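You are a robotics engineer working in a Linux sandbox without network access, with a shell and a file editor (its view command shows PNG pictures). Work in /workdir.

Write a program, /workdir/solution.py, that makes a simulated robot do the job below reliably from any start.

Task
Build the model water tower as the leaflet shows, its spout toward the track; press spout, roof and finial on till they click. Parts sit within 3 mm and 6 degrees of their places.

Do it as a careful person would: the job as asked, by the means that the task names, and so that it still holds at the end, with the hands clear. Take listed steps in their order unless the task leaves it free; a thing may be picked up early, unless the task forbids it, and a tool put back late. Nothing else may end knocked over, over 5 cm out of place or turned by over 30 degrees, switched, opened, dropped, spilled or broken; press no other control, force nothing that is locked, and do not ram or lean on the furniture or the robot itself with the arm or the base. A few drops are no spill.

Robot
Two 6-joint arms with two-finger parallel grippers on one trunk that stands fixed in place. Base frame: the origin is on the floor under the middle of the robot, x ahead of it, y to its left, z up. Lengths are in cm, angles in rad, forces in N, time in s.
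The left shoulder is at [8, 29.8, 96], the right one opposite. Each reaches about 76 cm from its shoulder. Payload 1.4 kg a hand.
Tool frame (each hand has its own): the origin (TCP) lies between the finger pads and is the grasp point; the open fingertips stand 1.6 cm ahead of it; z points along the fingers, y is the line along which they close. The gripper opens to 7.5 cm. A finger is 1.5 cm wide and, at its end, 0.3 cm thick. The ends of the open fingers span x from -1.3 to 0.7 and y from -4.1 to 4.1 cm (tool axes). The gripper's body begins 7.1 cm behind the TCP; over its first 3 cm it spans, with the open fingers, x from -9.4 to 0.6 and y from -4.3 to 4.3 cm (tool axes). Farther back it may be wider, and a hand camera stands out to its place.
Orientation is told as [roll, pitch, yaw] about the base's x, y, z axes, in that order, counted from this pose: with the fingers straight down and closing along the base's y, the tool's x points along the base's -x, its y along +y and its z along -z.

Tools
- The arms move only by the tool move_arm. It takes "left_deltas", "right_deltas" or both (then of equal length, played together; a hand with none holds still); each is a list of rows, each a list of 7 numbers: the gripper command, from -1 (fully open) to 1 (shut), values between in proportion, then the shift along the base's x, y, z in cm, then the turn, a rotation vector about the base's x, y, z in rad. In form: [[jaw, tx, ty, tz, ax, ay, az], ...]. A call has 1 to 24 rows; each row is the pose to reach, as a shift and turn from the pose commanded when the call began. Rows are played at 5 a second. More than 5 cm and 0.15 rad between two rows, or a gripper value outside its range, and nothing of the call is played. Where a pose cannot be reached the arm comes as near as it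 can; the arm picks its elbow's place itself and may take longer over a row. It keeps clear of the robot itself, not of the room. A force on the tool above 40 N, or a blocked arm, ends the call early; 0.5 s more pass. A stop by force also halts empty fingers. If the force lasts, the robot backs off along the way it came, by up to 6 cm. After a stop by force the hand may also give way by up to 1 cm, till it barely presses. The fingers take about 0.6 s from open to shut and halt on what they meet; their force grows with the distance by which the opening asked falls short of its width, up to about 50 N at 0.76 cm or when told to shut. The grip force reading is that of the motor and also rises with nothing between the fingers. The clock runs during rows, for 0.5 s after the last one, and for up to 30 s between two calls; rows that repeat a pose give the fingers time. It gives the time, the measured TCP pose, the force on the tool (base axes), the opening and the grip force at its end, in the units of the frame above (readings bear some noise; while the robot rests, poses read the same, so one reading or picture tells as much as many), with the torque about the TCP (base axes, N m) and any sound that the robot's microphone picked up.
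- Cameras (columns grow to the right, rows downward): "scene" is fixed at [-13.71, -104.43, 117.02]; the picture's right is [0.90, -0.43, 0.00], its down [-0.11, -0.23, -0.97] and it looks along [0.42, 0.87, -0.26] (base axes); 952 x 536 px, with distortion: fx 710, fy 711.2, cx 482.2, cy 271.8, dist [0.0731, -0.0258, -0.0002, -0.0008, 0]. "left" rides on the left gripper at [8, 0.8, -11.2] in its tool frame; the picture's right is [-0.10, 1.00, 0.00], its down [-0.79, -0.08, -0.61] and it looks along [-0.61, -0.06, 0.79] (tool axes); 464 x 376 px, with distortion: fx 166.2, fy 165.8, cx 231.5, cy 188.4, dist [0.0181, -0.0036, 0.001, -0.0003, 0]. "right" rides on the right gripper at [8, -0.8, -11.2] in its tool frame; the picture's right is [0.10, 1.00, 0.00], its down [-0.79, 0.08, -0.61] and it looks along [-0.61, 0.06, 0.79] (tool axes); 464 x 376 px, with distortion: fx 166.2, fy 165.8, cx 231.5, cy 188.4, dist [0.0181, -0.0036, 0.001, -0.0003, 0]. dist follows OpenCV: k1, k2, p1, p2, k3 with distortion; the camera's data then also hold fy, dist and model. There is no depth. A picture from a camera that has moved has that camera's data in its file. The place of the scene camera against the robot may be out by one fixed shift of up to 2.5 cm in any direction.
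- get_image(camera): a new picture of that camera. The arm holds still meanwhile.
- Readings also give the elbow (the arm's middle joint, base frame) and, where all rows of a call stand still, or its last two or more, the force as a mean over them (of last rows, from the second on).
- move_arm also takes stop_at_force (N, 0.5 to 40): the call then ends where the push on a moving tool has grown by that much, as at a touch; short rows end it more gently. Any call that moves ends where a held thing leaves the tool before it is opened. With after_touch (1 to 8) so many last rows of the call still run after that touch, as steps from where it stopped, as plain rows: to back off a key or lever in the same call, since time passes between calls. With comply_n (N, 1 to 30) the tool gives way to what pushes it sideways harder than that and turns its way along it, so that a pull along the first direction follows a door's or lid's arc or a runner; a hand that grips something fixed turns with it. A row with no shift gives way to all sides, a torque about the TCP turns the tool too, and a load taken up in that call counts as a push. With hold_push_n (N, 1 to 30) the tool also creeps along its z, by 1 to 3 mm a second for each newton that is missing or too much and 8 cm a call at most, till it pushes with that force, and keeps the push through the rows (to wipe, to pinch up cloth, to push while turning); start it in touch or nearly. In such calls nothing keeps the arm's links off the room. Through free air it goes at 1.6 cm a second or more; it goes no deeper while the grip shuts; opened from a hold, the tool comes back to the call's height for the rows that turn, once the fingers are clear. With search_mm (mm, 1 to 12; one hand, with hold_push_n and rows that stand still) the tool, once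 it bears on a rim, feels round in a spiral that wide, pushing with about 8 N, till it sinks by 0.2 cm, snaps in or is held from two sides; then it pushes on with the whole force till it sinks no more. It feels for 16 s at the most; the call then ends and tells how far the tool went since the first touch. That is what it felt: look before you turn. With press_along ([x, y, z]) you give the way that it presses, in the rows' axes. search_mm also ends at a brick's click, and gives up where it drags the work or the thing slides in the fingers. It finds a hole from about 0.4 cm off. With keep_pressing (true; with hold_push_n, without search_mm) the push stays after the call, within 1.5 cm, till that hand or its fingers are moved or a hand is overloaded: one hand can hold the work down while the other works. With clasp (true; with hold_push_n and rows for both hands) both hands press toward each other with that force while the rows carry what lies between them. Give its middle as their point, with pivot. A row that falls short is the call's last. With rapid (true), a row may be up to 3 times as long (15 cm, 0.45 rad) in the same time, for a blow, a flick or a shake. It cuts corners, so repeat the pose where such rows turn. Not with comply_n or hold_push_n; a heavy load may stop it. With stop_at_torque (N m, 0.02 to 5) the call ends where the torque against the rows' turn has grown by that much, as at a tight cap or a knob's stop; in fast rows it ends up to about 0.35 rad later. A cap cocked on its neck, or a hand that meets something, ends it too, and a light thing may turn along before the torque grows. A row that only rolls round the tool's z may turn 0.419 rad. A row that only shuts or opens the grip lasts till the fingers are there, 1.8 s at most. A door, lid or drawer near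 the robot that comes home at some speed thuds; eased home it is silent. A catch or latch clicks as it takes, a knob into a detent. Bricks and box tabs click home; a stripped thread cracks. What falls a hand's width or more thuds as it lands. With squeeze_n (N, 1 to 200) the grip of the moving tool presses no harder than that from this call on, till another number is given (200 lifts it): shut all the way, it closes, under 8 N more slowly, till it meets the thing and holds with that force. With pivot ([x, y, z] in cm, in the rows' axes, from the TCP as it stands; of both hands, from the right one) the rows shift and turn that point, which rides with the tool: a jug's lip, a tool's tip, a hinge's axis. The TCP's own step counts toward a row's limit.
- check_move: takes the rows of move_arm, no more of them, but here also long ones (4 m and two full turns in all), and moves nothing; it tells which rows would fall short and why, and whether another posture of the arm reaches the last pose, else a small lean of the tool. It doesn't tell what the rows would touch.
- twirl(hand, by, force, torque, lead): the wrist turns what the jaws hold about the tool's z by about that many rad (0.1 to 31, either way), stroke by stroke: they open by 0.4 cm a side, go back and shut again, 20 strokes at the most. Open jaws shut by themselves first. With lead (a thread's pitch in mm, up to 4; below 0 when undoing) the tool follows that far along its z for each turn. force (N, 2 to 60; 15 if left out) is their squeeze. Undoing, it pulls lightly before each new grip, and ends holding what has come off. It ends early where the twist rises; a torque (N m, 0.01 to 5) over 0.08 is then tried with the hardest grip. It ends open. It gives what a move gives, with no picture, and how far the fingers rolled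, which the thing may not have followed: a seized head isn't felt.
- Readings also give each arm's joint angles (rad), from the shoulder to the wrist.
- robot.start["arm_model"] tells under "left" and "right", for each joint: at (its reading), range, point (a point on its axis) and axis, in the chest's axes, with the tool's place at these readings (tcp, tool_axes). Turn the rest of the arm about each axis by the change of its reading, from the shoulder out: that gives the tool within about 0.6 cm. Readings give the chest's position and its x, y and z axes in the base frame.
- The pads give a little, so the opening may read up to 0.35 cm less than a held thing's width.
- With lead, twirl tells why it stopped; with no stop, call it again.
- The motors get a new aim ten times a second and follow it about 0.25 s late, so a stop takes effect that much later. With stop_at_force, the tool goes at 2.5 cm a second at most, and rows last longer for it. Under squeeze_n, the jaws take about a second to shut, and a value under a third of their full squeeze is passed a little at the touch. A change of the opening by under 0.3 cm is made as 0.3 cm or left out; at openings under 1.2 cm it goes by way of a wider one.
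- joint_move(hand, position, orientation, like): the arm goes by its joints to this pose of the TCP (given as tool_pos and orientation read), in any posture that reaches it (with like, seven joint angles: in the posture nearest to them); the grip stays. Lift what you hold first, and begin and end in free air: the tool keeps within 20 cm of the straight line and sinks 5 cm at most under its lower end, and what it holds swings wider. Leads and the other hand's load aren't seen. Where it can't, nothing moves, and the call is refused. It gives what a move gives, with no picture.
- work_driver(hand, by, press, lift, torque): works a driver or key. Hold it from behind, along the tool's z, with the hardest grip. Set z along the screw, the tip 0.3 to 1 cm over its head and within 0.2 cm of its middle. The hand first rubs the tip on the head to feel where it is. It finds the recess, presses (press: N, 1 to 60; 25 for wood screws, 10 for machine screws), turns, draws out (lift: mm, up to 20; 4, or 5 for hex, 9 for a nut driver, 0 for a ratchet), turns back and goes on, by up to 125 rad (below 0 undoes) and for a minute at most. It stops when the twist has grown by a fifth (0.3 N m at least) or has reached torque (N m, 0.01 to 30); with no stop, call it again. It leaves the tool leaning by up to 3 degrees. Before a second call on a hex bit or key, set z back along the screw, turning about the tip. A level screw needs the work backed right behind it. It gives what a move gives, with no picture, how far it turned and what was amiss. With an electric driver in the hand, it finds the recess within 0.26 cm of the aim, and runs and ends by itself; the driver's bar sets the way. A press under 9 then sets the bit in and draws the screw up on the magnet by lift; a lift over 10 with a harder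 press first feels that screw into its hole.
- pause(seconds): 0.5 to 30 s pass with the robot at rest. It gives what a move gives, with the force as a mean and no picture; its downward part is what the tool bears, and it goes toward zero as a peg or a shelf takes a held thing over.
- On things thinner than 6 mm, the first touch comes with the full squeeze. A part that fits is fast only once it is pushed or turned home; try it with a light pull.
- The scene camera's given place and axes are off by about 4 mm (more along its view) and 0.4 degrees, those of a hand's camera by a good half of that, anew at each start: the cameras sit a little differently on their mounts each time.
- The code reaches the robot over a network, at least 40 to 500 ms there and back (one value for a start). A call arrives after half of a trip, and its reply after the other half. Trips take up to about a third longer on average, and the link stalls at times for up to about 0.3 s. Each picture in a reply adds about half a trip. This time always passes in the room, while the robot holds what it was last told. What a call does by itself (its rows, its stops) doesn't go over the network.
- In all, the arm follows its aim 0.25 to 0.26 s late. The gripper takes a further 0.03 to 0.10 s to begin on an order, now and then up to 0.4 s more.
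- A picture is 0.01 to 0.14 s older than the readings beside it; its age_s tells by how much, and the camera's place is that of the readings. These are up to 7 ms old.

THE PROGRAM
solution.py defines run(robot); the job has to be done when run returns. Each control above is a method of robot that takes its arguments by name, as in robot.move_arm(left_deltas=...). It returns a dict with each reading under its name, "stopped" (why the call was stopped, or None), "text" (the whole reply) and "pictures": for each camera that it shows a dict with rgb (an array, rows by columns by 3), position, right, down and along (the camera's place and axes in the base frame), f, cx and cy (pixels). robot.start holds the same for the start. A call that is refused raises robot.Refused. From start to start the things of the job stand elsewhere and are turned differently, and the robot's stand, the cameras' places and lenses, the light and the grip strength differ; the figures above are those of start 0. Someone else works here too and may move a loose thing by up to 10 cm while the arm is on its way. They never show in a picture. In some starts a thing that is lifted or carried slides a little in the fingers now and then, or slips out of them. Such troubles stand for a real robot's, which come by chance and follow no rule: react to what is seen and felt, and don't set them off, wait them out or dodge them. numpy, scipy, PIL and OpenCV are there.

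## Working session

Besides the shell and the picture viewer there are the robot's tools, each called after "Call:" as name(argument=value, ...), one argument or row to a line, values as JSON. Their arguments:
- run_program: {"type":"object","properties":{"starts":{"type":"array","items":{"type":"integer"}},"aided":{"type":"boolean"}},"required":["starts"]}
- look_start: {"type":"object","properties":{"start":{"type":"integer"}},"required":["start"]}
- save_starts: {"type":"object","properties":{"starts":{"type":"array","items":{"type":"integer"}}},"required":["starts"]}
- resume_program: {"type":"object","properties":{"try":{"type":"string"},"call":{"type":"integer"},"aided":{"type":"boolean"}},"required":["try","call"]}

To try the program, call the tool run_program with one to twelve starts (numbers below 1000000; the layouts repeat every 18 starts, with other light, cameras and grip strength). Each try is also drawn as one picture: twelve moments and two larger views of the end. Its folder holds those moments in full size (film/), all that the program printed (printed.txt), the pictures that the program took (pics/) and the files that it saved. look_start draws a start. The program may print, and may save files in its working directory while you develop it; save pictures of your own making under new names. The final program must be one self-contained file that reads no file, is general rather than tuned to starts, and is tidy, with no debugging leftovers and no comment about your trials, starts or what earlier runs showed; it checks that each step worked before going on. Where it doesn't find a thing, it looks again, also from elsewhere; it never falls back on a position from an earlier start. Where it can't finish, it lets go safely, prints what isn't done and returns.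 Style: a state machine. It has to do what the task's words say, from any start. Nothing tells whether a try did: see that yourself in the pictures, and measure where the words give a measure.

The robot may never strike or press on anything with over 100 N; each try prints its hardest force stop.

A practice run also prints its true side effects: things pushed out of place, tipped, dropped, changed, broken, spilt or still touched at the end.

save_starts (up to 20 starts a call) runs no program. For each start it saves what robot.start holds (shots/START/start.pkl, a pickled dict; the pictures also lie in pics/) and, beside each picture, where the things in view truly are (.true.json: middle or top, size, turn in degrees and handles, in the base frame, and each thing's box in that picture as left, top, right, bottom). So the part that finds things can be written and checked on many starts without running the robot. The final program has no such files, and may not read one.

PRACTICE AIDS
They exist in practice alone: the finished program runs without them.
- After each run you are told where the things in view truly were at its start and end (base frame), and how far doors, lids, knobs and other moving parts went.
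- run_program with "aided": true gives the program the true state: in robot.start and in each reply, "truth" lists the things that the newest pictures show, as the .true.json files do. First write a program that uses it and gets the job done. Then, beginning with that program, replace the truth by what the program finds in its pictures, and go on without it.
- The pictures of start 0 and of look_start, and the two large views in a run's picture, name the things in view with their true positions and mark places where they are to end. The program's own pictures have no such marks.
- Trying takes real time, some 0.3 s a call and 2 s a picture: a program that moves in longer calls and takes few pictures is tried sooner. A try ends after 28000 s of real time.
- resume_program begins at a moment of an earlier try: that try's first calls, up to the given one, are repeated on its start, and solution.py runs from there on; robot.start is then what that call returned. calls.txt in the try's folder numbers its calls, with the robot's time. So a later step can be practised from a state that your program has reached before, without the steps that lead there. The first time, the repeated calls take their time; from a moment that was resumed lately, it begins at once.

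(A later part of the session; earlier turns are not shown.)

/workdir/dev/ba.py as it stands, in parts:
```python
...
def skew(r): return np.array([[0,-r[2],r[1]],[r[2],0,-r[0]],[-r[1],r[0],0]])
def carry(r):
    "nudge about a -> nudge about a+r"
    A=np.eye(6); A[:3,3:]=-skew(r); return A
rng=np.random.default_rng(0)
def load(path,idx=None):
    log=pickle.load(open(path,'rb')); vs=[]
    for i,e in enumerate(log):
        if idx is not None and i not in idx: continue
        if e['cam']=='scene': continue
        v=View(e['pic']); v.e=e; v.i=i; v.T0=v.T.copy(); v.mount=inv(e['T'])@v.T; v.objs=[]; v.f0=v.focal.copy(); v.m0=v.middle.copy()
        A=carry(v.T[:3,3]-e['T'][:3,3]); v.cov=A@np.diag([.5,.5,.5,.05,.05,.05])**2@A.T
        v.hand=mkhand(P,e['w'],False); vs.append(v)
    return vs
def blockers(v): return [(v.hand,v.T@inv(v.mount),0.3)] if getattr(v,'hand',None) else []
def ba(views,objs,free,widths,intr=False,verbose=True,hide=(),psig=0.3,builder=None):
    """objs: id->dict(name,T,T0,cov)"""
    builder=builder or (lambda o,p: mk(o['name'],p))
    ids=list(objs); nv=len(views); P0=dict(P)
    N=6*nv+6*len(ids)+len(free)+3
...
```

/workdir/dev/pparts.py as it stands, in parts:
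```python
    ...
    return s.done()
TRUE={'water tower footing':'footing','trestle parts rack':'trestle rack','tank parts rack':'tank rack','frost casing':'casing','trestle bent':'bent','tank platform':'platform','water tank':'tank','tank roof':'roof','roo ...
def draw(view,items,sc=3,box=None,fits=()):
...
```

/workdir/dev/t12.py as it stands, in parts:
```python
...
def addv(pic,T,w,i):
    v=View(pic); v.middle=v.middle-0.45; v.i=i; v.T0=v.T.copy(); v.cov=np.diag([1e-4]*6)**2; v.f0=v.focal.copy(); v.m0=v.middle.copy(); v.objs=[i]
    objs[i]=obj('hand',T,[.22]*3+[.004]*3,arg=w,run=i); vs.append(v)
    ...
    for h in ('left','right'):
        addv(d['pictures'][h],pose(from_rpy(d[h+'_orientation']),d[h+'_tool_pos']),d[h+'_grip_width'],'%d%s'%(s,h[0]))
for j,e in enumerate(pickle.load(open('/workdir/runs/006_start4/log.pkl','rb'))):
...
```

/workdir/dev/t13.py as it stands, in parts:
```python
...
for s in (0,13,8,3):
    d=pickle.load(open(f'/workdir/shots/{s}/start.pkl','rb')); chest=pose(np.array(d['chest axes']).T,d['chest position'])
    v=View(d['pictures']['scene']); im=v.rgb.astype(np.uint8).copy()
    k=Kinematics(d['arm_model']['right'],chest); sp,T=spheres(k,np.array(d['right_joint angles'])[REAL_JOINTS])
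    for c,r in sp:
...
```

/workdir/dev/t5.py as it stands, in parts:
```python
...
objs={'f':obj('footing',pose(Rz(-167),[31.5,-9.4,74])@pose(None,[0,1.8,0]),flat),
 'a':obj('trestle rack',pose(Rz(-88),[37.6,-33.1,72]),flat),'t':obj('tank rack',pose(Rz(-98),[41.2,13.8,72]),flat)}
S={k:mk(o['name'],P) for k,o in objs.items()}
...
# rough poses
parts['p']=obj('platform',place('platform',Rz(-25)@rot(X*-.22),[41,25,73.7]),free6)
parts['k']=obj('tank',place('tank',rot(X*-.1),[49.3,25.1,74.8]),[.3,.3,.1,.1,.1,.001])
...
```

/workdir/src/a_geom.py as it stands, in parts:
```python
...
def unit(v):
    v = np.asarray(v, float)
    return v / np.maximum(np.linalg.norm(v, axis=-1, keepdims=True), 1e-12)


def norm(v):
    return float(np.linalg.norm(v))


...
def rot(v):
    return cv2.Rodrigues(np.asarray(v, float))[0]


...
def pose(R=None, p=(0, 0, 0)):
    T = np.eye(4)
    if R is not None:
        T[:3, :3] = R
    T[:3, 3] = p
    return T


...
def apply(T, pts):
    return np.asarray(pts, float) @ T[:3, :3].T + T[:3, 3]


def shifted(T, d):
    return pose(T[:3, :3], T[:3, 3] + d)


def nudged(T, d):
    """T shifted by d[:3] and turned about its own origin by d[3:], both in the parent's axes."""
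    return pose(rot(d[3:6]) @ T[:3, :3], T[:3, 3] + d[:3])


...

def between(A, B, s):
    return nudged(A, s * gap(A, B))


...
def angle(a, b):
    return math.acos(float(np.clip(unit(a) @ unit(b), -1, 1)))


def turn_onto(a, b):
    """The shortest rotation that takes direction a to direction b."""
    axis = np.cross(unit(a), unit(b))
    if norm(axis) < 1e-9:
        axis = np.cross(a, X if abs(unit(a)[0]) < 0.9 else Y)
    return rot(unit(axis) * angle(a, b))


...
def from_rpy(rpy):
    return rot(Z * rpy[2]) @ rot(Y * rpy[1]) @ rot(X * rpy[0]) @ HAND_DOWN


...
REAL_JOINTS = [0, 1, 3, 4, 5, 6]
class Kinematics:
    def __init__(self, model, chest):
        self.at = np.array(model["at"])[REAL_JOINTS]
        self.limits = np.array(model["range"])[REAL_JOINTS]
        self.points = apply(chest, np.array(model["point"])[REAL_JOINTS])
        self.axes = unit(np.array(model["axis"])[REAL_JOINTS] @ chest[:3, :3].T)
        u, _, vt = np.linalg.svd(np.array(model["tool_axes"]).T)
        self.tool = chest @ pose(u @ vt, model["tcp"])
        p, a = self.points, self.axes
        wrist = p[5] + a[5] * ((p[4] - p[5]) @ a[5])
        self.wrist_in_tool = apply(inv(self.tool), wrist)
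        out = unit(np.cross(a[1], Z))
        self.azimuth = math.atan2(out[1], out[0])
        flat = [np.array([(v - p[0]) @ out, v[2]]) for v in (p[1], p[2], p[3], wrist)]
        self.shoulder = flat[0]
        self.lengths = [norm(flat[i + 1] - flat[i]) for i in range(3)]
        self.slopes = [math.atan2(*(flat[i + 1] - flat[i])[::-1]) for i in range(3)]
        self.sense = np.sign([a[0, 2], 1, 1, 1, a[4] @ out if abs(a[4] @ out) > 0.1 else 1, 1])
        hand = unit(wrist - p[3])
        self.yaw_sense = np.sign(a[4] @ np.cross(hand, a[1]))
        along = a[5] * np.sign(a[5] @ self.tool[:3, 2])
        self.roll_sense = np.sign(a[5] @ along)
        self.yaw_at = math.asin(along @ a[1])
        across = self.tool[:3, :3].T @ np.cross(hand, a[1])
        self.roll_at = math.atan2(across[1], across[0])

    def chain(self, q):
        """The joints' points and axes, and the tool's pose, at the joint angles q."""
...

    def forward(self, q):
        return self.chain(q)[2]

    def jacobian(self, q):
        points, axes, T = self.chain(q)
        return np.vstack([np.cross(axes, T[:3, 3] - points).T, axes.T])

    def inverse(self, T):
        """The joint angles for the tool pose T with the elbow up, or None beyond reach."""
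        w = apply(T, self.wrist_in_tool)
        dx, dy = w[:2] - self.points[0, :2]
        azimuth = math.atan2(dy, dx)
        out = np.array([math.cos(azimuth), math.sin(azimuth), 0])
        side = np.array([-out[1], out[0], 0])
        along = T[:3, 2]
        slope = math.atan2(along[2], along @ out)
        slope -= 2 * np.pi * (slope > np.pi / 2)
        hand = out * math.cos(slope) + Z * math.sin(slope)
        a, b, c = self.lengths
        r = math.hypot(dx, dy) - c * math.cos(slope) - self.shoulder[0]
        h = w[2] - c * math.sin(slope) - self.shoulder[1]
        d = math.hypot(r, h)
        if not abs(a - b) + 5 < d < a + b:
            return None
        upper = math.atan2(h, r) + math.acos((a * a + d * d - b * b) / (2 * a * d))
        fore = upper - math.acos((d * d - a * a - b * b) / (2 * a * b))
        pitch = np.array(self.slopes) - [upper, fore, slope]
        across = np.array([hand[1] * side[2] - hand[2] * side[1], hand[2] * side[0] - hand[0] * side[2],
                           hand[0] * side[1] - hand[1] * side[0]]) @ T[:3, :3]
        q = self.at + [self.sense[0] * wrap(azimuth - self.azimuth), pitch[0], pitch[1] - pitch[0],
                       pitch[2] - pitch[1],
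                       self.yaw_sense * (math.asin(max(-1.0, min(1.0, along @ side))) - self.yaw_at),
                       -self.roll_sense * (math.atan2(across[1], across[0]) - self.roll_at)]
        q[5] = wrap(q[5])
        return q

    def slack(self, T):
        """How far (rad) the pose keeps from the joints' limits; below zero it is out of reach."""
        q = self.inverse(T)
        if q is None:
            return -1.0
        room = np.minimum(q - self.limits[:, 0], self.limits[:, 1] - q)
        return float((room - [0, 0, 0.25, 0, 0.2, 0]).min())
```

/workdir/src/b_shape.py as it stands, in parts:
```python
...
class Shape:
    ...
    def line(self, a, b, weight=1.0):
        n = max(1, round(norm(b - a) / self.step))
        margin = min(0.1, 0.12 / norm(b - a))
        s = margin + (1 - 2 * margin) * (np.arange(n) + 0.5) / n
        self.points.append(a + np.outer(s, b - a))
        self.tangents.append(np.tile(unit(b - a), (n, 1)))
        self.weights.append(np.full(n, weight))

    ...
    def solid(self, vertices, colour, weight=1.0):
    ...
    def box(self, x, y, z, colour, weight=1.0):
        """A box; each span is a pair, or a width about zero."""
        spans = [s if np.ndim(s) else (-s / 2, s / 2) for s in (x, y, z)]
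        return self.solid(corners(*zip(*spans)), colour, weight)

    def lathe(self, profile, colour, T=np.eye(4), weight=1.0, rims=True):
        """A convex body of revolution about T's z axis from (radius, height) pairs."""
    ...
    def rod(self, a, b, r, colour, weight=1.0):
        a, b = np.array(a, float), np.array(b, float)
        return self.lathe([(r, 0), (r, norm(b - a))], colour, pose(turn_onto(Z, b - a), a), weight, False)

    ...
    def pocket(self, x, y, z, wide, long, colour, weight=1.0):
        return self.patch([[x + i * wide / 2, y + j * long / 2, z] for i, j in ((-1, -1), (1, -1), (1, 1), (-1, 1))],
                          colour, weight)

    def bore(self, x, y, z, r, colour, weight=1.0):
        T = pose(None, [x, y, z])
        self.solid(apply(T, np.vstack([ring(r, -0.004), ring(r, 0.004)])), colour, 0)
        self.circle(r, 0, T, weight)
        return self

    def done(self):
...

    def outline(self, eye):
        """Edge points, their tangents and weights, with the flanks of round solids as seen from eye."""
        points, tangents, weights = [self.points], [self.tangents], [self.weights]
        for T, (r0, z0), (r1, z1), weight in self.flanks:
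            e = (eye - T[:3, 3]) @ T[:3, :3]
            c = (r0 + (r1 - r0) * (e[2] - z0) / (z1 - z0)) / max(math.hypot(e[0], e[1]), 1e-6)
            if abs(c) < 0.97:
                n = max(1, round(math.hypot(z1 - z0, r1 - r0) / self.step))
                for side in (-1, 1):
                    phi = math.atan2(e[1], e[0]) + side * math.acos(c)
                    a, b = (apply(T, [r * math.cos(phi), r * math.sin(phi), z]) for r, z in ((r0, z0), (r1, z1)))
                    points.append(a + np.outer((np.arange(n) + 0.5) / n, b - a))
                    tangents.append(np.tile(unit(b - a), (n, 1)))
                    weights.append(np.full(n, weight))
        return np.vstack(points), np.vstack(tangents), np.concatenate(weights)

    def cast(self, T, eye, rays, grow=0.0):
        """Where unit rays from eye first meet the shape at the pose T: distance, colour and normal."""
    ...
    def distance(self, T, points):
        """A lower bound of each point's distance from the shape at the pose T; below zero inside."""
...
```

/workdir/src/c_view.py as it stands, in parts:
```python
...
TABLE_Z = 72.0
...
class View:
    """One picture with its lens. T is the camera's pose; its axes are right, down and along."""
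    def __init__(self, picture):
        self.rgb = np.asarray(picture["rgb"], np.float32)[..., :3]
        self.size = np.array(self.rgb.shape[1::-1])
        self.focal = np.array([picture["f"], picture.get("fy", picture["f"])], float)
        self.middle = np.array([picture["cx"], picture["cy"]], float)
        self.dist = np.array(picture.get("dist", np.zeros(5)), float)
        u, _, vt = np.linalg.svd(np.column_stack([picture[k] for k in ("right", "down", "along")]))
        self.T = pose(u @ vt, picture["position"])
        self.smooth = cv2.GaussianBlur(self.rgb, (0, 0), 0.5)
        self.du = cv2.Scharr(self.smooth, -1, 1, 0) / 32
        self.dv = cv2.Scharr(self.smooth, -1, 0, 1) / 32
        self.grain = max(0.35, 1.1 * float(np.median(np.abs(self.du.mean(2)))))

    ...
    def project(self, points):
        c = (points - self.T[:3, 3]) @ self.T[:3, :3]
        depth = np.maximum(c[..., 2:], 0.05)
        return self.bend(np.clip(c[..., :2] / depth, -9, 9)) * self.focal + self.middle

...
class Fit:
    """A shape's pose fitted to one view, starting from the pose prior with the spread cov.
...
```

View /workdir/m.png

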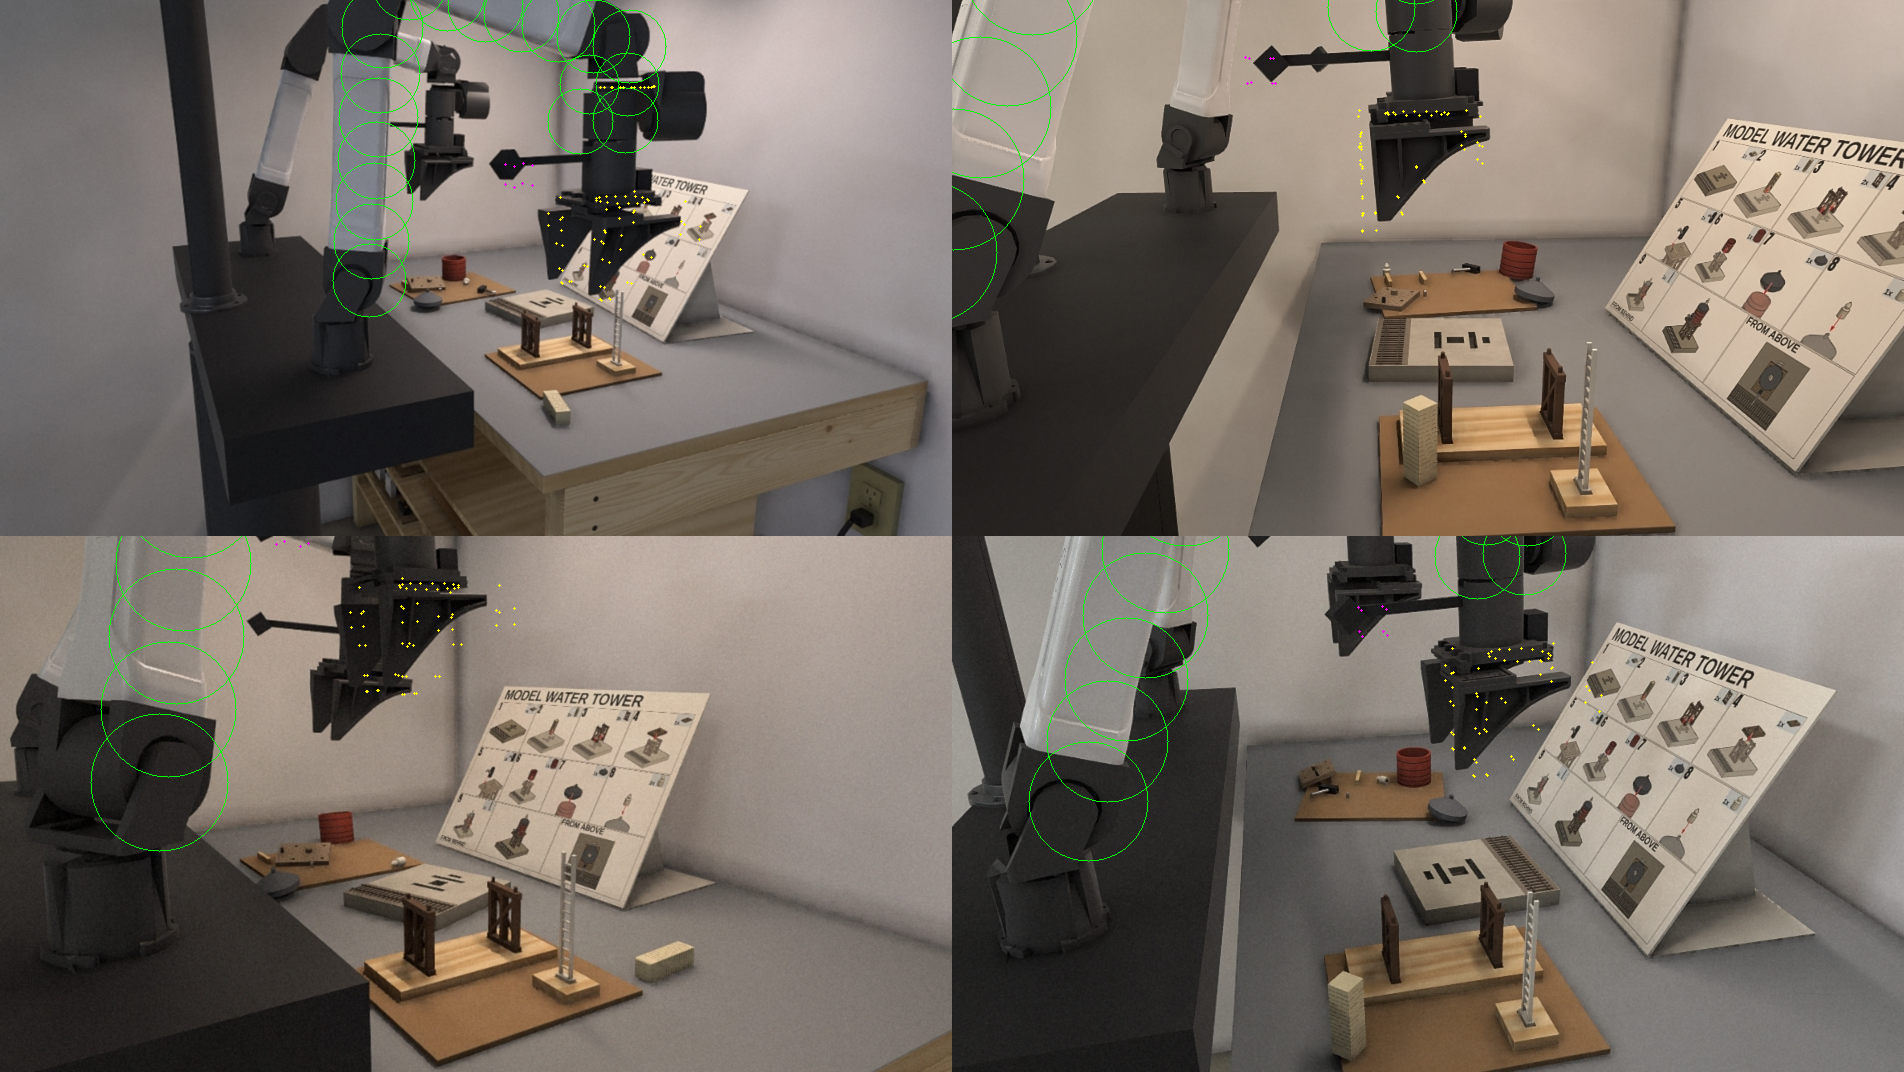

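```bash
cd /workdir/src; python - <<'E'
s=open('a_geom.py').read()
s=s.replace("""        self.sense = np.sign([a[0, 2], 1, 1, 1, a[4] @ out if abs(a[4] @ out) > 0.1 else 1, 1])
""","""        self.turn_sense = np.sign(a[0, 2])
""").replace("self.sense[0] * wrap","self.turn_sense * wrap")
s=s[:s.index("    def slack(self, T):")]+'''    def slack(self, q):
        """How far (rad) the joints keep from their limits and from a stretched elbow or a folded wrist."""
        room = np.minimum(q - self.limits[:, 0], self.limits[:, 1] - q)
        return float((room - [0, 0, 0.25, 0, 0.2, 0]).min())
'''
s=s.replace('''def between(A, B, s):''','''def carry(r):
    """The matrix that turns a nudge about some point into the same nudge about that point plus r."""
    A = np.eye(6)
    A[:3, 3:] = [[0, r[2], -r[1]], [-r[2], 0, r[0]], [r[1], -r[0], 0]]
    return A


def turned(R):
    """The matrix that carries a nudge from the axes R into their parent's."""
    return np.kron(np.eye(2), R)


def spread(shift, turn):
    """The covariance of a nudge with these standard deviations (one number, or one for each axis)."""
    return np.diag(np.r_[np.broadcast_to(shift, 3), np.broadcast_to(turn, 3)] ** 2.0)


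def between(A, B, s):''')
s=s.replace('''    def forward(self, q):
        return self.chain(q)[2]

    def jacobian(self, q):
        points, axes, T = self.chain(q)
        return np.vstack([np.cross(axes, T[:3, 3] - points).T, axes.T])
''','''    def forward(self, q):
        return self.chain(q)[2]
''')
s=s.replace('''        self.at = np.array(model["at"])[REAL_JOINTS]''','''        self.at = np.array(model["at"])[REAL_JOINTS]''')
open('a_geom.py','w').write(s)
s=open('b_shape.py').read()
s=s.replace('''    def outline(self, eye):''','''    def skin(self, spacing):
        """Points spread over the surface about that far apart, the corners among them."""
        points = [self.vertices]
        for vertices in self.hulls:
            for a, b, c in vertices[ConvexHull(vertices).simplices]:
                n = math.ceil(2 * max(norm(b - a), norm(c - a), norm(c - b)) / spacing)
                i, j = np.nonzero(np.add.outer(np.arange(n + 1), np.arange(n + 1)) <= n)
                points.append(a + np.outer(i / n, b - a) + np.outer(j / n, c - a))
        points = np.vstack(points)
        points = points[self.distance(np.eye(4), points) > -0.03]
        return points[np.unique(np.floor(points / spacing), axis=0, return_index=True)[1]]

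    def outline(self, eye):''')
open('b_shape.py','w').write(s)
E
cat > d_parts.py <<'E'
from c_view import *
from functools import lru_cache

# ----------------------------------------------------------------------------
# The kit. A part's frame has its origin under its middle and z up as it is built in;
# the footing's lies on its top under the tower, with the track toward -y.
# ----------------------------------------------------------------------------
CONCRETE, SHADOW, BALLAST = (205, 195, 170), (55, 52, 45), (140, 125, 105)
BOARD, PINE, BROWN = (200, 150, 95), (240, 205, 145), (80, 52, 42)
CREAM, DECK, RED = (235, 225, 180), (165, 135, 100), (165, 65, 55)
SLATE, WHITE, BLACK, STEEL = (110, 112, 120), (245, 240, 230), (48, 46, 48), (205, 205, 205)


def at(x=0.0, y=0.0, z=0.0, yaw=0.0):
    return pose(rot(Z * yaw), [x, y, z])


def footing_shape():
    s = Shape(0.3).box(15.0, (-9.8, 6.2), (-1.97, 0), CONCRETE)
    s.pocket(0, -7.62, 0, 14.9, 4.24, BALLAST, 0).line(np.array([-7.4, -5.5, 0]), np.array([7.4, -5.5, 0]))
    for y, wide, long in ((-2.1, 5.26, 0.86), (2.1, 5.26, 0.86), (0, 2.06, 2.06), (3.7, 2.06, 0.86)):
        s.pocket(0, y, 0, wide, long, SHADOW)
    return s.done()


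def trestle_rack_shape():
    s = Shape(0.6).box(19.0, 22.0, (0, 0.6), BOARD)
    return s.box((-8.5, -0.5), 18.0, (0.6, 1.6), PINE).box((3, 8), (3, 7), (0.6, 1.6), PINE).done()


def tank_rack_shape():
    s = Shape(0.6).box(19.0, 22.0, (0, 0.6), BOARD)
    for y in (-8.5, -3.0):
        s.box((-7.8, -3.2), (y - 0.3, y + 0.3), (0.6, 1.6), PINE)
    return s.lathe([(0.25, 0.6), (0.25, 1.5)], STEEL, at(1.9, -3.9), 0).done()


def leaflet_shape():
    sheet = [[x, y, z] for x in (-21, 21) for y, z in ((0, 0.15), (0.25, 0), (17.0, 26.5), (17.25, 26.35))]
    return Shape(1.0).solid(np.array(sheet), WHITE).done()


def casing_shape():
    return Shape(0.25).box(2.0, 2.0, (0, 6.9), CREAM).done()


def bent_shape():
    s = Shape(0.25).box(5.2, 0.8, (0, 1.25), BROWN).box(5.2, 0.8, (6.33, 6.93), BROWN)
    s.box(0.54, 0.8, (1.25, 6.33), BROWN)
    for side in (-1, 1):
        s.box((2.1 * side - 0.27, 2.1 * side + 0.27), 0.8, (1.25, 6.33), BROWN)
        s.lathe([(0.19, 6.93), (0.19, 7.55)], BROWN, at(2.0 * side))
        s.rod([2.1 * side, 0, 1.25], [-2.1 * side, 0, 6.4], 0.1, BROWN, 0)
    return s.done()


def platform_shape():
    s = Shape(0.25).box(5.8, (-4.6, 3.1), (0, 0.78), DECK).lathe([(0.5, 0.78), (0.5, 1.5)], DECK)
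    s.box(0.44, (-4.12, -3.68), (0.78, 1.65), BLACK)
    for x, y in ((-2, -2.1), (-2, 2.1), (2, -2.1), (2, 2.1)):
        s.bore(x, y, 0.78, 0.25, SHADOW)
    return s.done()


def spout_shape():
    s = Shape(0.2).box(1.15, 1.15, (0, 3.0), BLACK)
    s.rod([0, -0.5, 1.31], [0, -3.09, 2.95], 0.16, STEEL, 0.5)
    return s.rod([0, -3.09, 2.95], [0, -3.5, 2.5], 0.16, STEEL, 0.5).done()


def tank_shape():
    return Shape(0.25).lathe([(2.8, 0), (2.8, 4.96)], RED).bore(0, 0, 4.96, 2.49, (80, 32, 28)).done()


def roof_shape():
    s = Shape(0.25).lathe([(2.4, 0), (2.4, 0.7)], SLATE).lathe([(2.95, 0.7), (2.95, 1.48), (0.35, 3.04)], SLATE)
    return s.lathe([(0.3, 3.04), (0.3, 3.5)], SLATE).done()


def finial_shape():
    s = Shape(0.15).lathe([(0.65, 0), (0.65, 1.22)], WHITE)
    return s.lathe([(0.23, 1.22), (0.44, 1.8), (0.05, 2.36)], WHITE, rims=False).done()


def ladder_shape():
    s = Shape(0.3).box(2.0, 0.8, (0, 1.0), STEEL)
    for side in (-1, 1):
        s.box((0.75 * side - 0.125, 0.75 * side + 0.125), 0.3, (1.0, 12.8), STEEL)
    return s.done()


class Part:
    """A kind of thing: its shape, the turns about z that leave it the same, and where it can be pinched.

    A pinch is a point, the axis along which the fingers close (None: any level one) and the width there.
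    """

    def __init__(self, name, shape, folds=1, pinches=()):
        self.name, self.shape, self.pinches = name, shape, pinches
        self.round = folds > 4
        self.twins = [at(yaw=2 * np.pi * i / folds) for i in range(folds)]
        self.skin = shape.skin(min(0.6, shape.radius / 4)) if pinches else None


ROUND = 24
FOOTING = Part("footing", footing_shape())
TRESTLE_RACK = Part("trestle rack", trestle_rack_shape())
TANK_RACK = Part("tank rack", tank_rack_shape())
LEAFLET = Part("leaflet", leaflet_shape())
CASING = Part("frost casing", casing_shape(), 4, [((0, 0, z), axis, 2.0) for z in (5.7, 3.9) for axis in (X, Y)])
BENT = Part("bent", bent_shape(), 2, [((0, 0, 6.6), X, 5.2), ((0, 0, 6.45), Y, 0.8), ((0, 0, 4.0), X, 4.74)])
PLATFORM = Part("platform", platform_shape(), 1, [((0, y, 0.5), X, 5.8) for y in (-0.6, 0.9, -2.0)])
SPOUT = Part("spout", spout_shape(), 1, [((0, 0, 2.3), X, 1.15), ((0, 0, 2.55), Y, 1.15)])
TANK = Part("tank", tank_shape(), ROUND, [((0, 0, 3.8), None, 5.6)])
ROOF = Part("roof", roof_shape(), ROUND, [((0, 0, 1.15), None, 5.9)])
FINIAL = Part("finial", finial_shape(), ROUND, [((0, 0, 0.8), None, 1.3)])
LADDER = Part("ladder", ladder_shape(), 2, [((0, 0, z), X, 1.75) for z in (11.8, 9.0, 6.0)])

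# ----------------------------------------------------------------------------
# The gripper, in the tool's frame
# ----------------------------------------------------------------------------
OPEN = 7.5
GRIPPER_GREY = (52, 52, 55)
FINGER_SECTIONS = [(1.51, -0.56, 0.0, 0.26), (-1.14, -2.78, 0.04, 0.735), (-2.85, -4.65, 0.15, 1.45),
                   (-4.6, -9.3, 0.3, 3.2), (-6.0, -9.3, 0.3, 3.2)]  # z, back x, inner y, outer y


def add_finger(shape, side, width):
    cuts = [np.array([[x, side * (width / 2 + y), z] for y in (inner, outer) for x in (0.62, back)])
            for z, back, inner, outer in FINGER_SECTIONS]
    for a, b in zip(cuts, cuts[1:]):
        shape.solid(np.vstack([a, b]), GRIPPER_GREY, 0)
    for a, b in zip(cuts[:2], cuts[1:3]):
        shape.line(a[1], b[1])
        shape.line(a[2], b[2])
    shape.line(cuts[0][0], cuts[0][1])
    shape.line(cuts[0][0], cuts[0][2])
    return shape


def add_palm(shape):
    shape.box((-9.4, 0.7), 8.8, (-8.2, -4.7), GRIPPER_GREY, 0)
    return shape.lathe([(2.8, -20), (2.8, -8.2)], GRIPPER_GREY, at(-4.4), 0)


def add_camera(shape):
    return shape.box((-2, 8), 1.6, (-12.2, -11.2), GRIPPER_GREY, 0).box((7.6, 9.9), 3.2, (-12.9, -10.6), GRIPPER_GREY, 0)


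@lru_cache(maxsize=200)
def hand_shape(width, camera=False):
    shape = add_palm(add_finger(add_finger(Shape(0.25), 1, width), -1, width))
    return (add_camera(shape) if camera else shape).done()


def hand_skin():
    """Points on the shut gripper, the side (-1, 0, 1) that each moves to as it opens, and a radius for each."""
    finger = add_finger(Shape(1), 1, 0).done()
    fine, coarse = finger.skin(0.45), finger.skin(1.5)
    one = np.vstack([fine[fine[:, 2] > -1.5], coarse[coarse[:, 2] <= -1.5]])
    palm = add_camera(add_palm(Shape(1))).done().skin(2.2)
    points = np.vstack([one, one * [1, -1, 1], palm])
    sides = np.repeat([1, -1, 0], [len(one), len(one), len(palm)])
    return points, sides, np.interp(-points[:, 2], [-1.5, 1.5, 5, 10], [0.05, 0.1, 0.4, 0.6])


HAND_POINTS, HAND_SIDES, HAND_RADII = hand_skin()
E
python -c "
import time; t=time.time()
from d_parts import *
print(time.time()-t, len(HAND_POINTS), [(p.name,len(p.skin)) for p in (CASING,BENT,PLATFORM,SPOUT,TANK,ROOF,FINIAL,LADDER)])
t=time.time(); hand_shape(3.3); print(time.time()-t)
"
```

```text
0.4736185073852539 444 [('frost casing', 160), ('bent', 204), ('platform', 314), ('spout', 48), ('tank', 460), ('roof', 283), ('finial', 96), ('ladder', 98)]
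0.0018663406372070312
```

```bash
cd /workdir/src; cat > e_world.py <<'E'
from d_parts import *


class Trouble(Exception):
    """A step did not go as planned; the state machine decides what comes next."""


# ----------------------------------------------------------------------------
# An arm: its readings, its commands, and where it truly is
# ----------------------------------------------------------------------------
OFFSETS, BASE, PLAY, MOUNT = (slice(i, i + 6) for i in range(0, 24, 6))
JOINT_PLAY = np.array([0.0022, 0.0015, 0.0015, 0.002, 0.003, 0.003])


class Arm:
    """The readings come from the motors. error holds the estimate of what lies between them and the truth:
    joint offsets, a nudge of the arm's foot, the joints' play since the last move, and a nudge of the camera."""

    def __init__(self, robot, name, first):
        start = robot.start
        self.robot, self.name, self.slot = robot, name, np.arange(first, first + 24)
        self.side = 1 if name == "left" else -1
        chest = pose(np.array(start["chest axes"]).T, start["chest position"])
        self.kin = Kinematics(start["arm_model"][name], chest)
        self.foot = pose(None, self.kin.points[0])
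        self.error = np.zeros(24)
        self.load, self.opening = None, OPEN
        self.take(start)
        self.sent = self.read
        self.mount = inv(self.read) @ View(start["pictures"][name]).T

    def take(self, reply):
        reading = {key[len(self.name) + 1:]: value for key, value in reply.items() if key.startswith(self.name)}
        self.width, self.force = reading["grip_width"], np.array(reading["force"])
        self.q = np.array(reading["joint angles"])[REAL_JOINTS]
        self.reads(pose(from_rpy(reading["orientation"]), reading["tool_pos"]))

    def reads(self, T):
        q = self.kin.inverse(T)
        self.read, self.q = T, self.q if q is None else q
        self.refresh()

    def refresh(self):
        self.base = nudged(self.foot, self.error[BASE]) @ inv(self.foot)
        self.tool = self.chain(self.q + self.error[PLAY])[2]
        self.camera = self.tool @ nudged(self.mount, self.error[MOUNT])

    def chain(self, q):
        """The true places of the joints' points and axes and of the tool when the joints read q."""
        points, axes, T = self.kin.chain(q + self.error[OFFSETS])
        return apply(self.base, points), axes @ self.base[:3, :3].T, self.base @ T

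    def joints(self, T, slack=0.0):
        """What the joints must read for the tool to be truly at T; None where that leaves less slack."""
        q = self.kin.inverse(inv(self.base) @ T)
        if q is not None and self.kin.slack(q - self.error[OFFSETS]) >= slack:
            return q - self.error[OFFSETS]

    def rates(self, point):
        """How the errors nudge a frame at point that rides on the tool."""
        points, axes, _ = self.chain(self.q)
        joints = np.vstack([np.cross(axes, point - points).T, axes.T])
        return np.hstack([joints, carry(point - self.foot[:3, 3]), joints, np.zeros((6, 6))])

    def play(self, poses, **options):
        """Sends poses (as the motors should read them) as rows; gives the last reply."""
        jaw = float(np.clip(1 - 2 * self.opening / OPEN, -1, 1))
        for i in range(0, len(poses), 24):
            rows = [[jaw] + gap(self.sent, T).tolist() for T in poses[i:i + 24]]
            reply = self.robot.move_arm(**{self.name + "_deltas": rows}, **options)
            self.take(reply)
            self.sent = poses[i:i + 24][-1]
            if reply["stopped"] or "hold_push_n" in options:
                self.sent = self.read
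                break
        return reply

    def photograph(self):
        picture = self.robot.get_image(camera=self.name)["pictures"][self.name]
        view = View(picture)
        self.reads(view.T @ inv(self.mount))
        view.arm, view.q, view.width, view.T = self, self.q, self.width, self.camera
        return view


# ----------------------------------------------------------------------------
# The world: one Kalman filter over both arms' errors and all bodies' poses
# ----------------------------------------------------------------------------
class Body:
    """One thing. T is its pose in the room, or in the tool's frame while an arm holds it; None until it is found."""

    def __init__(self, part, first):
        self.part, self.shape, self.name = part, part.shape, part.name
        self.slot = np.arange(first, first + 6)
        self.T, self.holder = None, None

    @property
    def pose(self):
        return self.holder.tool @ self.T if self.holder else self.T

    @property
    def centre(self):
        return apply(self.pose, self.shape.centre)


class World:
    def __init__(self, robot):
        self.rng = np.random.default_rng(0)
        self.arms = [Arm(robot, "left", 0), Arm(robot, "right", 24)]
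        kit = [FOOTING, TRESTLE_RACK, TANK_RACK, LEAFLET, CASING, BENT, BENT, PLATFORM, SPOUT, TANK, ROOF, FINIAL,
               LADDER]
        self.bodies = [Body(part, 48 + 6 * i) for i, part in enumerate(kit)]
        self.cov = np.zeros((48 + 6 * len(kit),) * 2)
        for arm in self.arms:
            sigma = np.r_[0.015, 0.015, 0.02, 0.05, 0.04, 0.04, [1.2] * 3, [0.003] * 3, JOINT_PLAY,
                          [0.22] * 3, [0.003] * 3]
            self.cov[arm.slot, arm.slot] = sigma ** 2
            self.correct(self.tool_rates(arm, arm.tool[:3, 3]), np.diag([2.5] * 3 + [0] * 3), np.zeros(6))

    def other(self, arm):
        return self.arms[arm is self.arms[0]]

    def known(self, but=()):
        return [body for body in self.bodies if body.T is not None and body not in but]

    # -- the filter
    def tool_rates(self, arm, point):
        H = np.zeros((6, len(self.cov)))
        H[:, arm.slot] = arm.rates(point)
        return H

    def camera_rates(self, arm, point):
        H = self.tool_rates(arm, point)
        H[:, arm.slot[MOUNT]] = carry(point - arm.camera[:3, 3]) @ turned(arm.tool[:3, :3])
        return H

    def body_rates(self, body, point):
        H = self.tool_rates(body.holder, point) if body.holder else np.zeros((6, len(self.cov)))
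        H[:, body.slot] = carry(point - body.pose[:3, 3]) @ turned(body.holder.tool[:3, :3] if body.holder else np.eye(3))
        return H

    def correct(self, H, info, pull):
        """Takes in evidence whose cost is 0.5 z' info z - pull' z, where z is H times the state's correction."""
        PH = self.cov @ H.T
        gain = PH @ np.linalg.inv(np.eye(6) + info @ H @ PH)
        change = gain @ pull
        self.cov -= gain @ info @ PH.T
        self.cov = (self.cov + self.cov.T) / 2
        for arm in self.arms:
            arm.error += change[arm.slot]
            arm.refresh()
        for body in self.known():
            body.T = nudged(body.T, change[body.slot])

    def rewrite(self, slot, H, noise):
        """The errors in slot become H times the state, plus noise."""
        rows = H @ self.cov
        corner = rows @ H.T + noise
        self.cov[slot, :], self.cov[:, slot] = rows, rows.T
        self.cov[np.ix_(slot, slot)] = corner

    def moved(self, arm, strain=1.0):
        """After a move the joints sit anew in their play, which a load on the tool widens."""
        arm.error[PLAY] = 0
        arm.refresh()
        self.rewrite(arm.slot[PLAY], np.zeros((6, len(self.cov))), np.diag(JOINT_PLAY * strain) ** 2)
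        self.cov[arm.slot[OFFSETS], arm.slot[OFFSETS]] += 0.0003 ** 2

    def loosen(self, bodies, cov, about=None):
        """The bodies may have moved together by a nudge with this spread (about the first, in its parent's axes)."""
        about = apply(bodies[0].T, bodies[0].shape.centre) if about is None else about
        G = np.zeros((len(self.cov), 6))
        for body in bodies:
            G[body.slot] = carry(body.T[:3, 3] - about)
            if body.part.round:
                G[body.slot[3:]] -= np.outer(body.T[:3, 2], body.T[:3, 2]) @ G[body.slot[3:]]
        self.cov += G @ cov @ G.T

    def put(self, body, T, cov, holder=None):
        """Starts the body's estimate afresh."""
        if body.holder:
            body.holder.load = None
        body.T, body.holder = T, holder
        if holder:
            holder.load = body
        self.rewrite(body.slot, np.zeros((6, len(self.cov))), 0)
        self.loosen([body], cov)

    def let_go(self, body):
        self.rewrite(body.slot, self.body_rates(body, body.pose[:3, 3]), 0)
        body.T, body.holder.load, body.holder = body.pose, None, None

    def tie(self, body, base, T, cov):
        """Takes in that the body lies at the pose T within the spread cov, as seen from base (None: the room)."""
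        point = body.pose[:3, 3]
        H = self.body_rates(body, point) - (self.body_rates(base, point) if base else 0)
        info = np.linalg.inv(cov)
        self.correct(H, info, info @ gap(body.pose, T))

    def doubt(self, body, base, point):
        """The covariance of the body's nudge about point, as seen from base."""
        H = self.body_rates(body, point) - self.body_rates(base, point)
        return H @ self.cov @ H.T

    # -- pictures
    def hands(self, viewer):
        """The grippers as things that hide others: shape, pose, and how much to allow around them."""
        return [(hand_shape(round(arm.width, 1), arm is not viewer), arm.tool, 0.12 if arm is viewer else 0.3)
                for arm in self.arms]

    def scene(self, but=()):
        return [(body.shape, body.pose) for body in self.known(but)]

    def absorb(self, view, H, fit, prior):
        """Takes in a fit, less sharp than it claims: edges are found with a bias, which tells most in depth."""
        points = apply(fit.T, fit.edges.local)
        middle, uv = points.mean(0), view.project(points)
        ray = middle - view.T[:3, 3]
        pixel, size = norm(ray) / view.focal[0], 2 * math.sqrt(uv.var(0).sum())
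        floor = spread(0.09 * pixel, 0.25 / size)
        floor[:3, :3] += np.outer(ray, ray) * (0.3 / size) ** 2
        A = carry(fit.T[:3, 3] - middle)
        soften = np.linalg.inv(np.eye(6) + fit.info @ A @ floor @ A.T)
        self.correct(H, soften @ fit.info, soften @ (fit.pull + fit.info @ gap(prior, fit.T)))

    def measure_fingers(self, view):
        arm = view.arm
        H = self.tool_rates(arm, arm.tool[:3, 3]) - self.camera_rates(arm, arm.tool[:3, 3])
        view.T = arm.camera
        fit = Fit(view, hand_shape(arm.width), arm.tool, H @ self.cov @ H.T, [], [], self.rng)
        if fit.match > 0.7:
            self.absorb(view, H, fit, arm.tool)
        return fit.match > 0.7

    def measure(self, view, body, leeway=None):
        """Fits the body to the view and takes the fit in if it is good. Where it is not, and leeway is given,
        tries whether the body has moved by that much. Gives the fit; its good tells whether it was taken."""
        arm, T = view.arm, body.pose
        view.T = arm.camera
        H = self.body_rates(body, T[:3, 3]) - self.camera_rates(arm, T[:3, 3])
        surroundings = self.scene([body]), self.hands(arm), self.rng
        pixel = norm(body.centre - view.T[:3, 3]) / view.focal[0]
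        cov = H @ self.cov @ H.T + spread(0.25 * pixel, 0.25 * pixel / body.shape.radius)
        fit = Fit(view, body.shape, T, cov, *surroundings)
        fit.good = fit.count > 8 and fit.match > 0.42 and fit.surprise < 25
        if leeway is not None and fit.count > 8 and (not fit.good or fit.match < 0.6):
            A = carry(T[:3, 3] - body.centre) @ turned(body.holder.tool[:3, :3] if body.holder else np.eye(3))
            wide = Fit(view, body.shape, T, cov + A @ leeway @ A.T, *surroundings)
            if wide.count > 10 and wide.match > max(0.5, fit.match + 0.12 * fit.good):
                self.loosen([body], leeway)
                fit, wide.good = wide, True
        if fit.good:
            self.absorb(view, H, fit, T)
        return fit

    def look(self, arm, focus=(), leeway=None):
        """A picture by the arm's camera, fitted to the landmarks and the bodies in focus; gives the latter's fits."""
        view = arm.photograph()
        landmarks = [body for body in self.bodies[:3] if body.T is not None and body not in focus]
        for body in sorted(landmarks, key=lambda b: norm(b.centre - view.T[:3, 3]))[:2]:
            self.measure(view, body, spread([0.3, 0.3, 0.01], [0.001, 0.001, 0.04]))
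        return {body: self.measure(view, body, leeway) for body in focus if body.T is not None}
E
cat > f_move.py <<'E'
from e_world import *
from scipy.sparse.csgraph import dijkstra

# ----------------------------------------------------------------------------
# Keeping clear, and getting from one pose to another
# ----------------------------------------------------------------------------
ROBOT_PLATE = Shape(9).box((-20, 18.5), 84, (74, 85.5), BLACK, 0).box((-20, 3), 14, (85, 170), BLACK, 0).done()
LINK_RADII = np.array([4.4] * 6 + [4.2] * 6 + [3.8, 3.6, 4.1, 3.5])


def link_spheres(points, axes, T, wrist_in_tool):
    """The middles of spheres that cover the upper arm, the forearm and the wrist."""
    shoulder, elbow, pitch = points[1:4]
    crook = elbow + 4.5 * np.cross(unit(pitch - elbow), axes[1])
    wrist = apply(T, wrist_in_tool)
    return np.vstack([np.linspace(shoulder, elbow, 6), np.linspace(crook, pitch, 6), wrist, (wrist + pitch) / 2,
                      wrist - 5.6 * axes[4], (wrist + pitch) / 2 - 4 * axes[4]])


class Room:
    """What one arm has to keep clear of. With partner, that includes the other arm where it now stands."""

    def __init__(self, world, arm, but=(), partner=True):
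        other = world.other(arm)
        self.arm, self.wall = arm, world.wall
        self.things = [(ROBOT_PLATE, np.eye(4))] + [(b.shape, b.pose) for b in world.known(but)
                                                    if not b.holder or (partner and b.holder is other)]
        self.spheres = np.zeros((0, 3))
        if partner:
            self.add_arm(other, other.q, other.width)

    def add_arm(self, other, q, width):
        points, axes, T = other.chain(q)
        self.spheres = link_spheres(points, axes, T, other.kin.wrist_in_tool)
        self.things.append((hand_shape(round(width, 1), True), T))
        return self

    def clearance(self, q, width, load=None):
        """The least distance of the arm at the joint readings q from anything; load is a part and its grip."""
        joints, axes, T = self.arm.chain(q)
        links = link_spheres(joints, axes, T, self.arm.kin.wrist_in_tool)
        local, radii = HAND_POINTS + np.outer(HAND_SIDES * width / 2, Y), HAND_RADII
        if load:
            local = np.vstack([local, apply(load[1], load[0].skin[::2])])
            radii = np.pad(radii, (0, len(local) - len(radii)), constant_values=0.1)
        hand = apply(T, local)
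        points, radii = np.vstack([hand, links[3:]]), np.r_[radii, LINK_RADII[3:]]
        least = min((points[:, 2] - radii).min() - TABLE_Z, self.wall - (points[:, 1] + radii).max())
        low, high = points.min(0) - 7, points.max(0) + 7
        for shape, place in self.things:
            middle = apply(place, shape.centre)
            if (middle + shape.radius > low).all() and (middle - shape.radius < high).all():
                least = min(least, (shape.distance(place, points) - radii).min())
        least = min(least, (cdist(hand[::3], links[:10]) - LINK_RADII[:10]).min() + 1)
        if len(self.spheres):
            least = min(least, (cdist(points, self.spheres) - radii[:, None] - LINK_RADII).min() - 0.5)
        return float(least)

    def path(self, start, goal, width, load, rng):
        """Joint readings from start to goal, between which straight runs of the joints keep clear; else None."""
        arm, weight = self.arm, np.array([40, 35, 30, 22, 18, 10])
        ends = np.array([start, goal])
        room = np.array([self.clearance(q, width, load) for q in ends])
        checked = {}

        def free(q):
            key = tuple(q.round(3))
            if key not in checked:
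                away = np.linalg.norm((ends - q) * weight, axis=1)
                need = min(2.2, (np.minimum(0.6 * room, room - 0.1) + 0.12 * away).min())
                checked[key] = self.clearance(q, width, load) >= need
            return checked[key]

        def open_way(a, b):
            n = math.ceil(norm((b - a) * weight) / 1.5) + 1
            return all(free(q) for q in np.linspace(a, b, n + 1)[1:-1][rng.permutation(n - 1)])

        nodes, shut = [start, goal], set()
        tools = [arm.chain(q)[2] for q in ends]
        for effort in (0, 30, 150):
            vias = [shifted(T, up * Z - back * T[:3, 2]) for T in tools
                    for up, back in ((4, 0), (0, 4), (0, 9), (9, 0), (6, 6), (16, 0), (14, 8))] if not effort else []
            for _ in range(effort):
                T = arm.chain(start + (goal - start) * rng.uniform(-0.1, 1.1, 6))[2]
                vias.append(nudged(T, rng.normal(size=6) * [6, 6, 6, 0.3, 0.3, 0.4] + [-4, 0, 10, 0, 0, 0]))
            nodes += [q for q in (arm.joints(T, 0.03) for T in vias) if q is not None and free(q)]
            cost = cdist(nodes * weight, nodes * weight) + 6
            for _ in range(200):
                for i, j in shut:
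                    cost[i, j] = cost[j, i] = 0
                before = dijkstra(cost, indices=0, return_predecessors=True)[1]
                if before[1] < 0:
                    break
                route = [1]
                while route[0]:
                    route.insert(0, before[route[0]])
                blocked = next(((i, j) for i, j in zip(route, route[1:]) if not open_way(nodes[i], nodes[j])), None)
                if blocked is None:
                    return [nodes[i] for i in route]
                shut.add(blocked)


def eased(at_share, fastest=4.0):
    """Poses along at_share(0..1), slow at both ends and with no step too long for a row."""
    n = 1
    while True:
        s = np.arange(n + 1) / n
        poses = [at_share(share) for share in 0.3 * s + 0.7 * s * s * (3 - 2 * s)]
        steps = np.array([gap(a, b) for a, b in zip(poses, poses[1:])])
        over = max(np.linalg.norm(steps[:, :3], axis=1).max() / fastest, np.linalg.norm(steps[:, 3:], axis=1).max() / 0.135)
        if over <= 1:
            return poses[1:]
        n = max(n + 1, int(n * over * 0.9))


class Mover(World):
    """The world with the moves that go through free air."""

    def __init__(self, robot):
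        super().__init__(robot)
        self.wall = max(47.0, self.arms[0].tool[1, 3] + 8)

    def send(self, arm, poses, **options):
        reply = arm.play(poses, **options)
        self.moved(arm)
        if reply["stopped"] and not options:
            raise Trouble("the %s arm was stopped: %s" % (arm.name, reply["stopped"]))
        return reply

    def command(self, arm, T):
        """The pose that the motors should read for the tool to be truly at T."""
        q = arm.joints(T, -0.02)
        if q is None:
            raise Trouble("the %s arm cannot reach there" % arm.name)
        return arm.kin.forward(q)

    def straight(self, arm, T, fastest=1.0):
        start, goal = arm.sent, self.command(arm, T)
        self.send(arm, eased(lambda s: between(start, goal, s), fastest))

    def set_jaws(self, arm, opening, **options):
        arm.opening = min(opening, OPEN)
        return self.send(arm, [arm.sent] * 3, **options)

    def load_of(self, arm):
        return (arm.load.part, arm.load.T) if arm.load else None

    def travel(self, arm, T, opening=None):
        """Takes the tool to T along a clear way; the other arm steps aside if it must."""
        goal, load, other = arm.joints(T, -0.02), self.load_of(arm), self.other(arm)
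        if goal is None:
            raise Trouble("the %s arm cannot reach there" % arm.name)
        width = max(arm.width, opening or 0)
        for last in (False, True):
            room = Room(self, arm)
            hemmed = room.clearance(goal, width, load) < min(1.0, Room(self, arm, partner=False).clearance(goal, width, load) - 0.01)
            route = None if hemmed and not last else room.path(arm.q, goal, width, load, self.rng)
            if route is not None or last or other.load:
                break
            self.park(other)
        if route is None:
            raise Trouble("no clear way for the %s arm" % arm.name)
        for a, b in zip(route, route[1:]):
            if b is route[-1] and opening is not None:
                arm.opening = min(opening, OPEN)
            self.send(arm, eased(lambda s: arm.kin.forward(a + (b - a) * s), 3.0 if load else 4.0))
        miss = gap(arm.read, arm.sent)
        if norm(miss[:3]) > 1.5 or norm(miss[3:]) > 0.06:
            arm.sent = arm.read
            raise Trouble("the %s arm fell short" % arm.name)

    def park(self, arm):
        T = pose(HAND_DOWN, [29, 31 * arm.side, 100])
        if norm(gap(arm.tool, T)) > 2:
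            self.travel(arm, T)

    # -- looking from the side
    def sight_lines(self, eye, bodies, point, hands):
        """The share of each body's edges near point that eye can see."""
        shares = []
        for body in bodies:
            points = apply(body.pose, body.shape.points)
            near = np.linalg.norm(points - point, axis=1)
            points = points[near < np.sort(near)[len(near) // 2] + 0.5]
            points = points[::len(points) // 40 + 1]
            rays, reach = unit(points - eye), np.linalg.norm(points - eye, axis=1)
            shown = body.shape.cast(body.pose, eye, rays)[0] > reach - 0.15
            free = shown.copy()
            for shape, T in self.scene([body]) + hands:
                free &= shape.cast(T, eye, rays, 0.1)[0] > reach - 0.3
            shares.append(free.sum() / max(shown.sum(), 1))
        return shares

    def viewpoint(self, arm, bodies, point, across=(), room=None):
        """A tool pose from which the arm's camera sees the bodies near point, from a direction unlike those across."""
        room = room or Room(self, arm)
        other, options = self.other(arm), []
        mount = nudged(arm.mount, arm.error[MOUNT])
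        for azimuth in np.arange(0, 2 * np.pi, np.pi / 10):
            for rise in (0.3, 0.55, 0.85):
                ray = -np.array([math.cos(azimuth) * math.cos(rise), math.sin(azimuth) * math.cos(rise), math.sin(rise)])
                novel = min([math.sin(min(angle(ray, a), 1.2)) for a in across] or [1])
                for reach in (16, 20, 25, 32):
                    for roll in np.arange(0, 2 * np.pi, np.pi / 4):
                        options.append((novel / reach * (1 - 0.2 * rise), ray, reach, roll))
        options.sort(key=lambda option: -option[0])
        best, best_score, tried = None, 0.0, set()
        for merit, ray, reach, roll in options:
            if merit <= best_score or len(tried) > 60:
                break
            R = rot(ray * roll) @ turn_onto(unit([0, -0.42, 1]), ray)
            T = pose(R, point - ray * reach) @ inv(mount)
            q = None if (tuple(ray), reach) in tried else arm.joints(T, 0.06)
            if q is None or room.clearance(q, OPEN) < 2.0:
                continue
            tried.add((tuple(ray), reach))
            hands = [(hand_shape(OPEN), T), (hand_shape(round(other.width, 1), True), other.tool)]
            score = merit * (0.05 + np.prod(self.sight_lines(point - ray * reach, bodies, point, hands)) ** (1 / len(bodies))) / 1.05
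            if score > best_score:
                best, best_score = T, score
        return best
E
sed -i 's/^from scipy.sparse.csgraph import dijkstra/from scipy.sparse.csgraph import dijkstra\nfrom scipy.spatial.distance import cdist/' f_move.py
sed -i 's/self.middle = np.array(\[picture\["cx"\], picture\["cy"\]\], float)/self.middle = np.array([picture["cx"], picture["cy"]], float) - 0.45/' c_view.py; grep -n "self.middle =" c_view.py; sed -i 's/v.middle=v.middle-0.45; //' ../dev/t12.py
```

```text
24:        self.middle = np.array([picture["cx"], picture["cy"]], float) - 0.45
```

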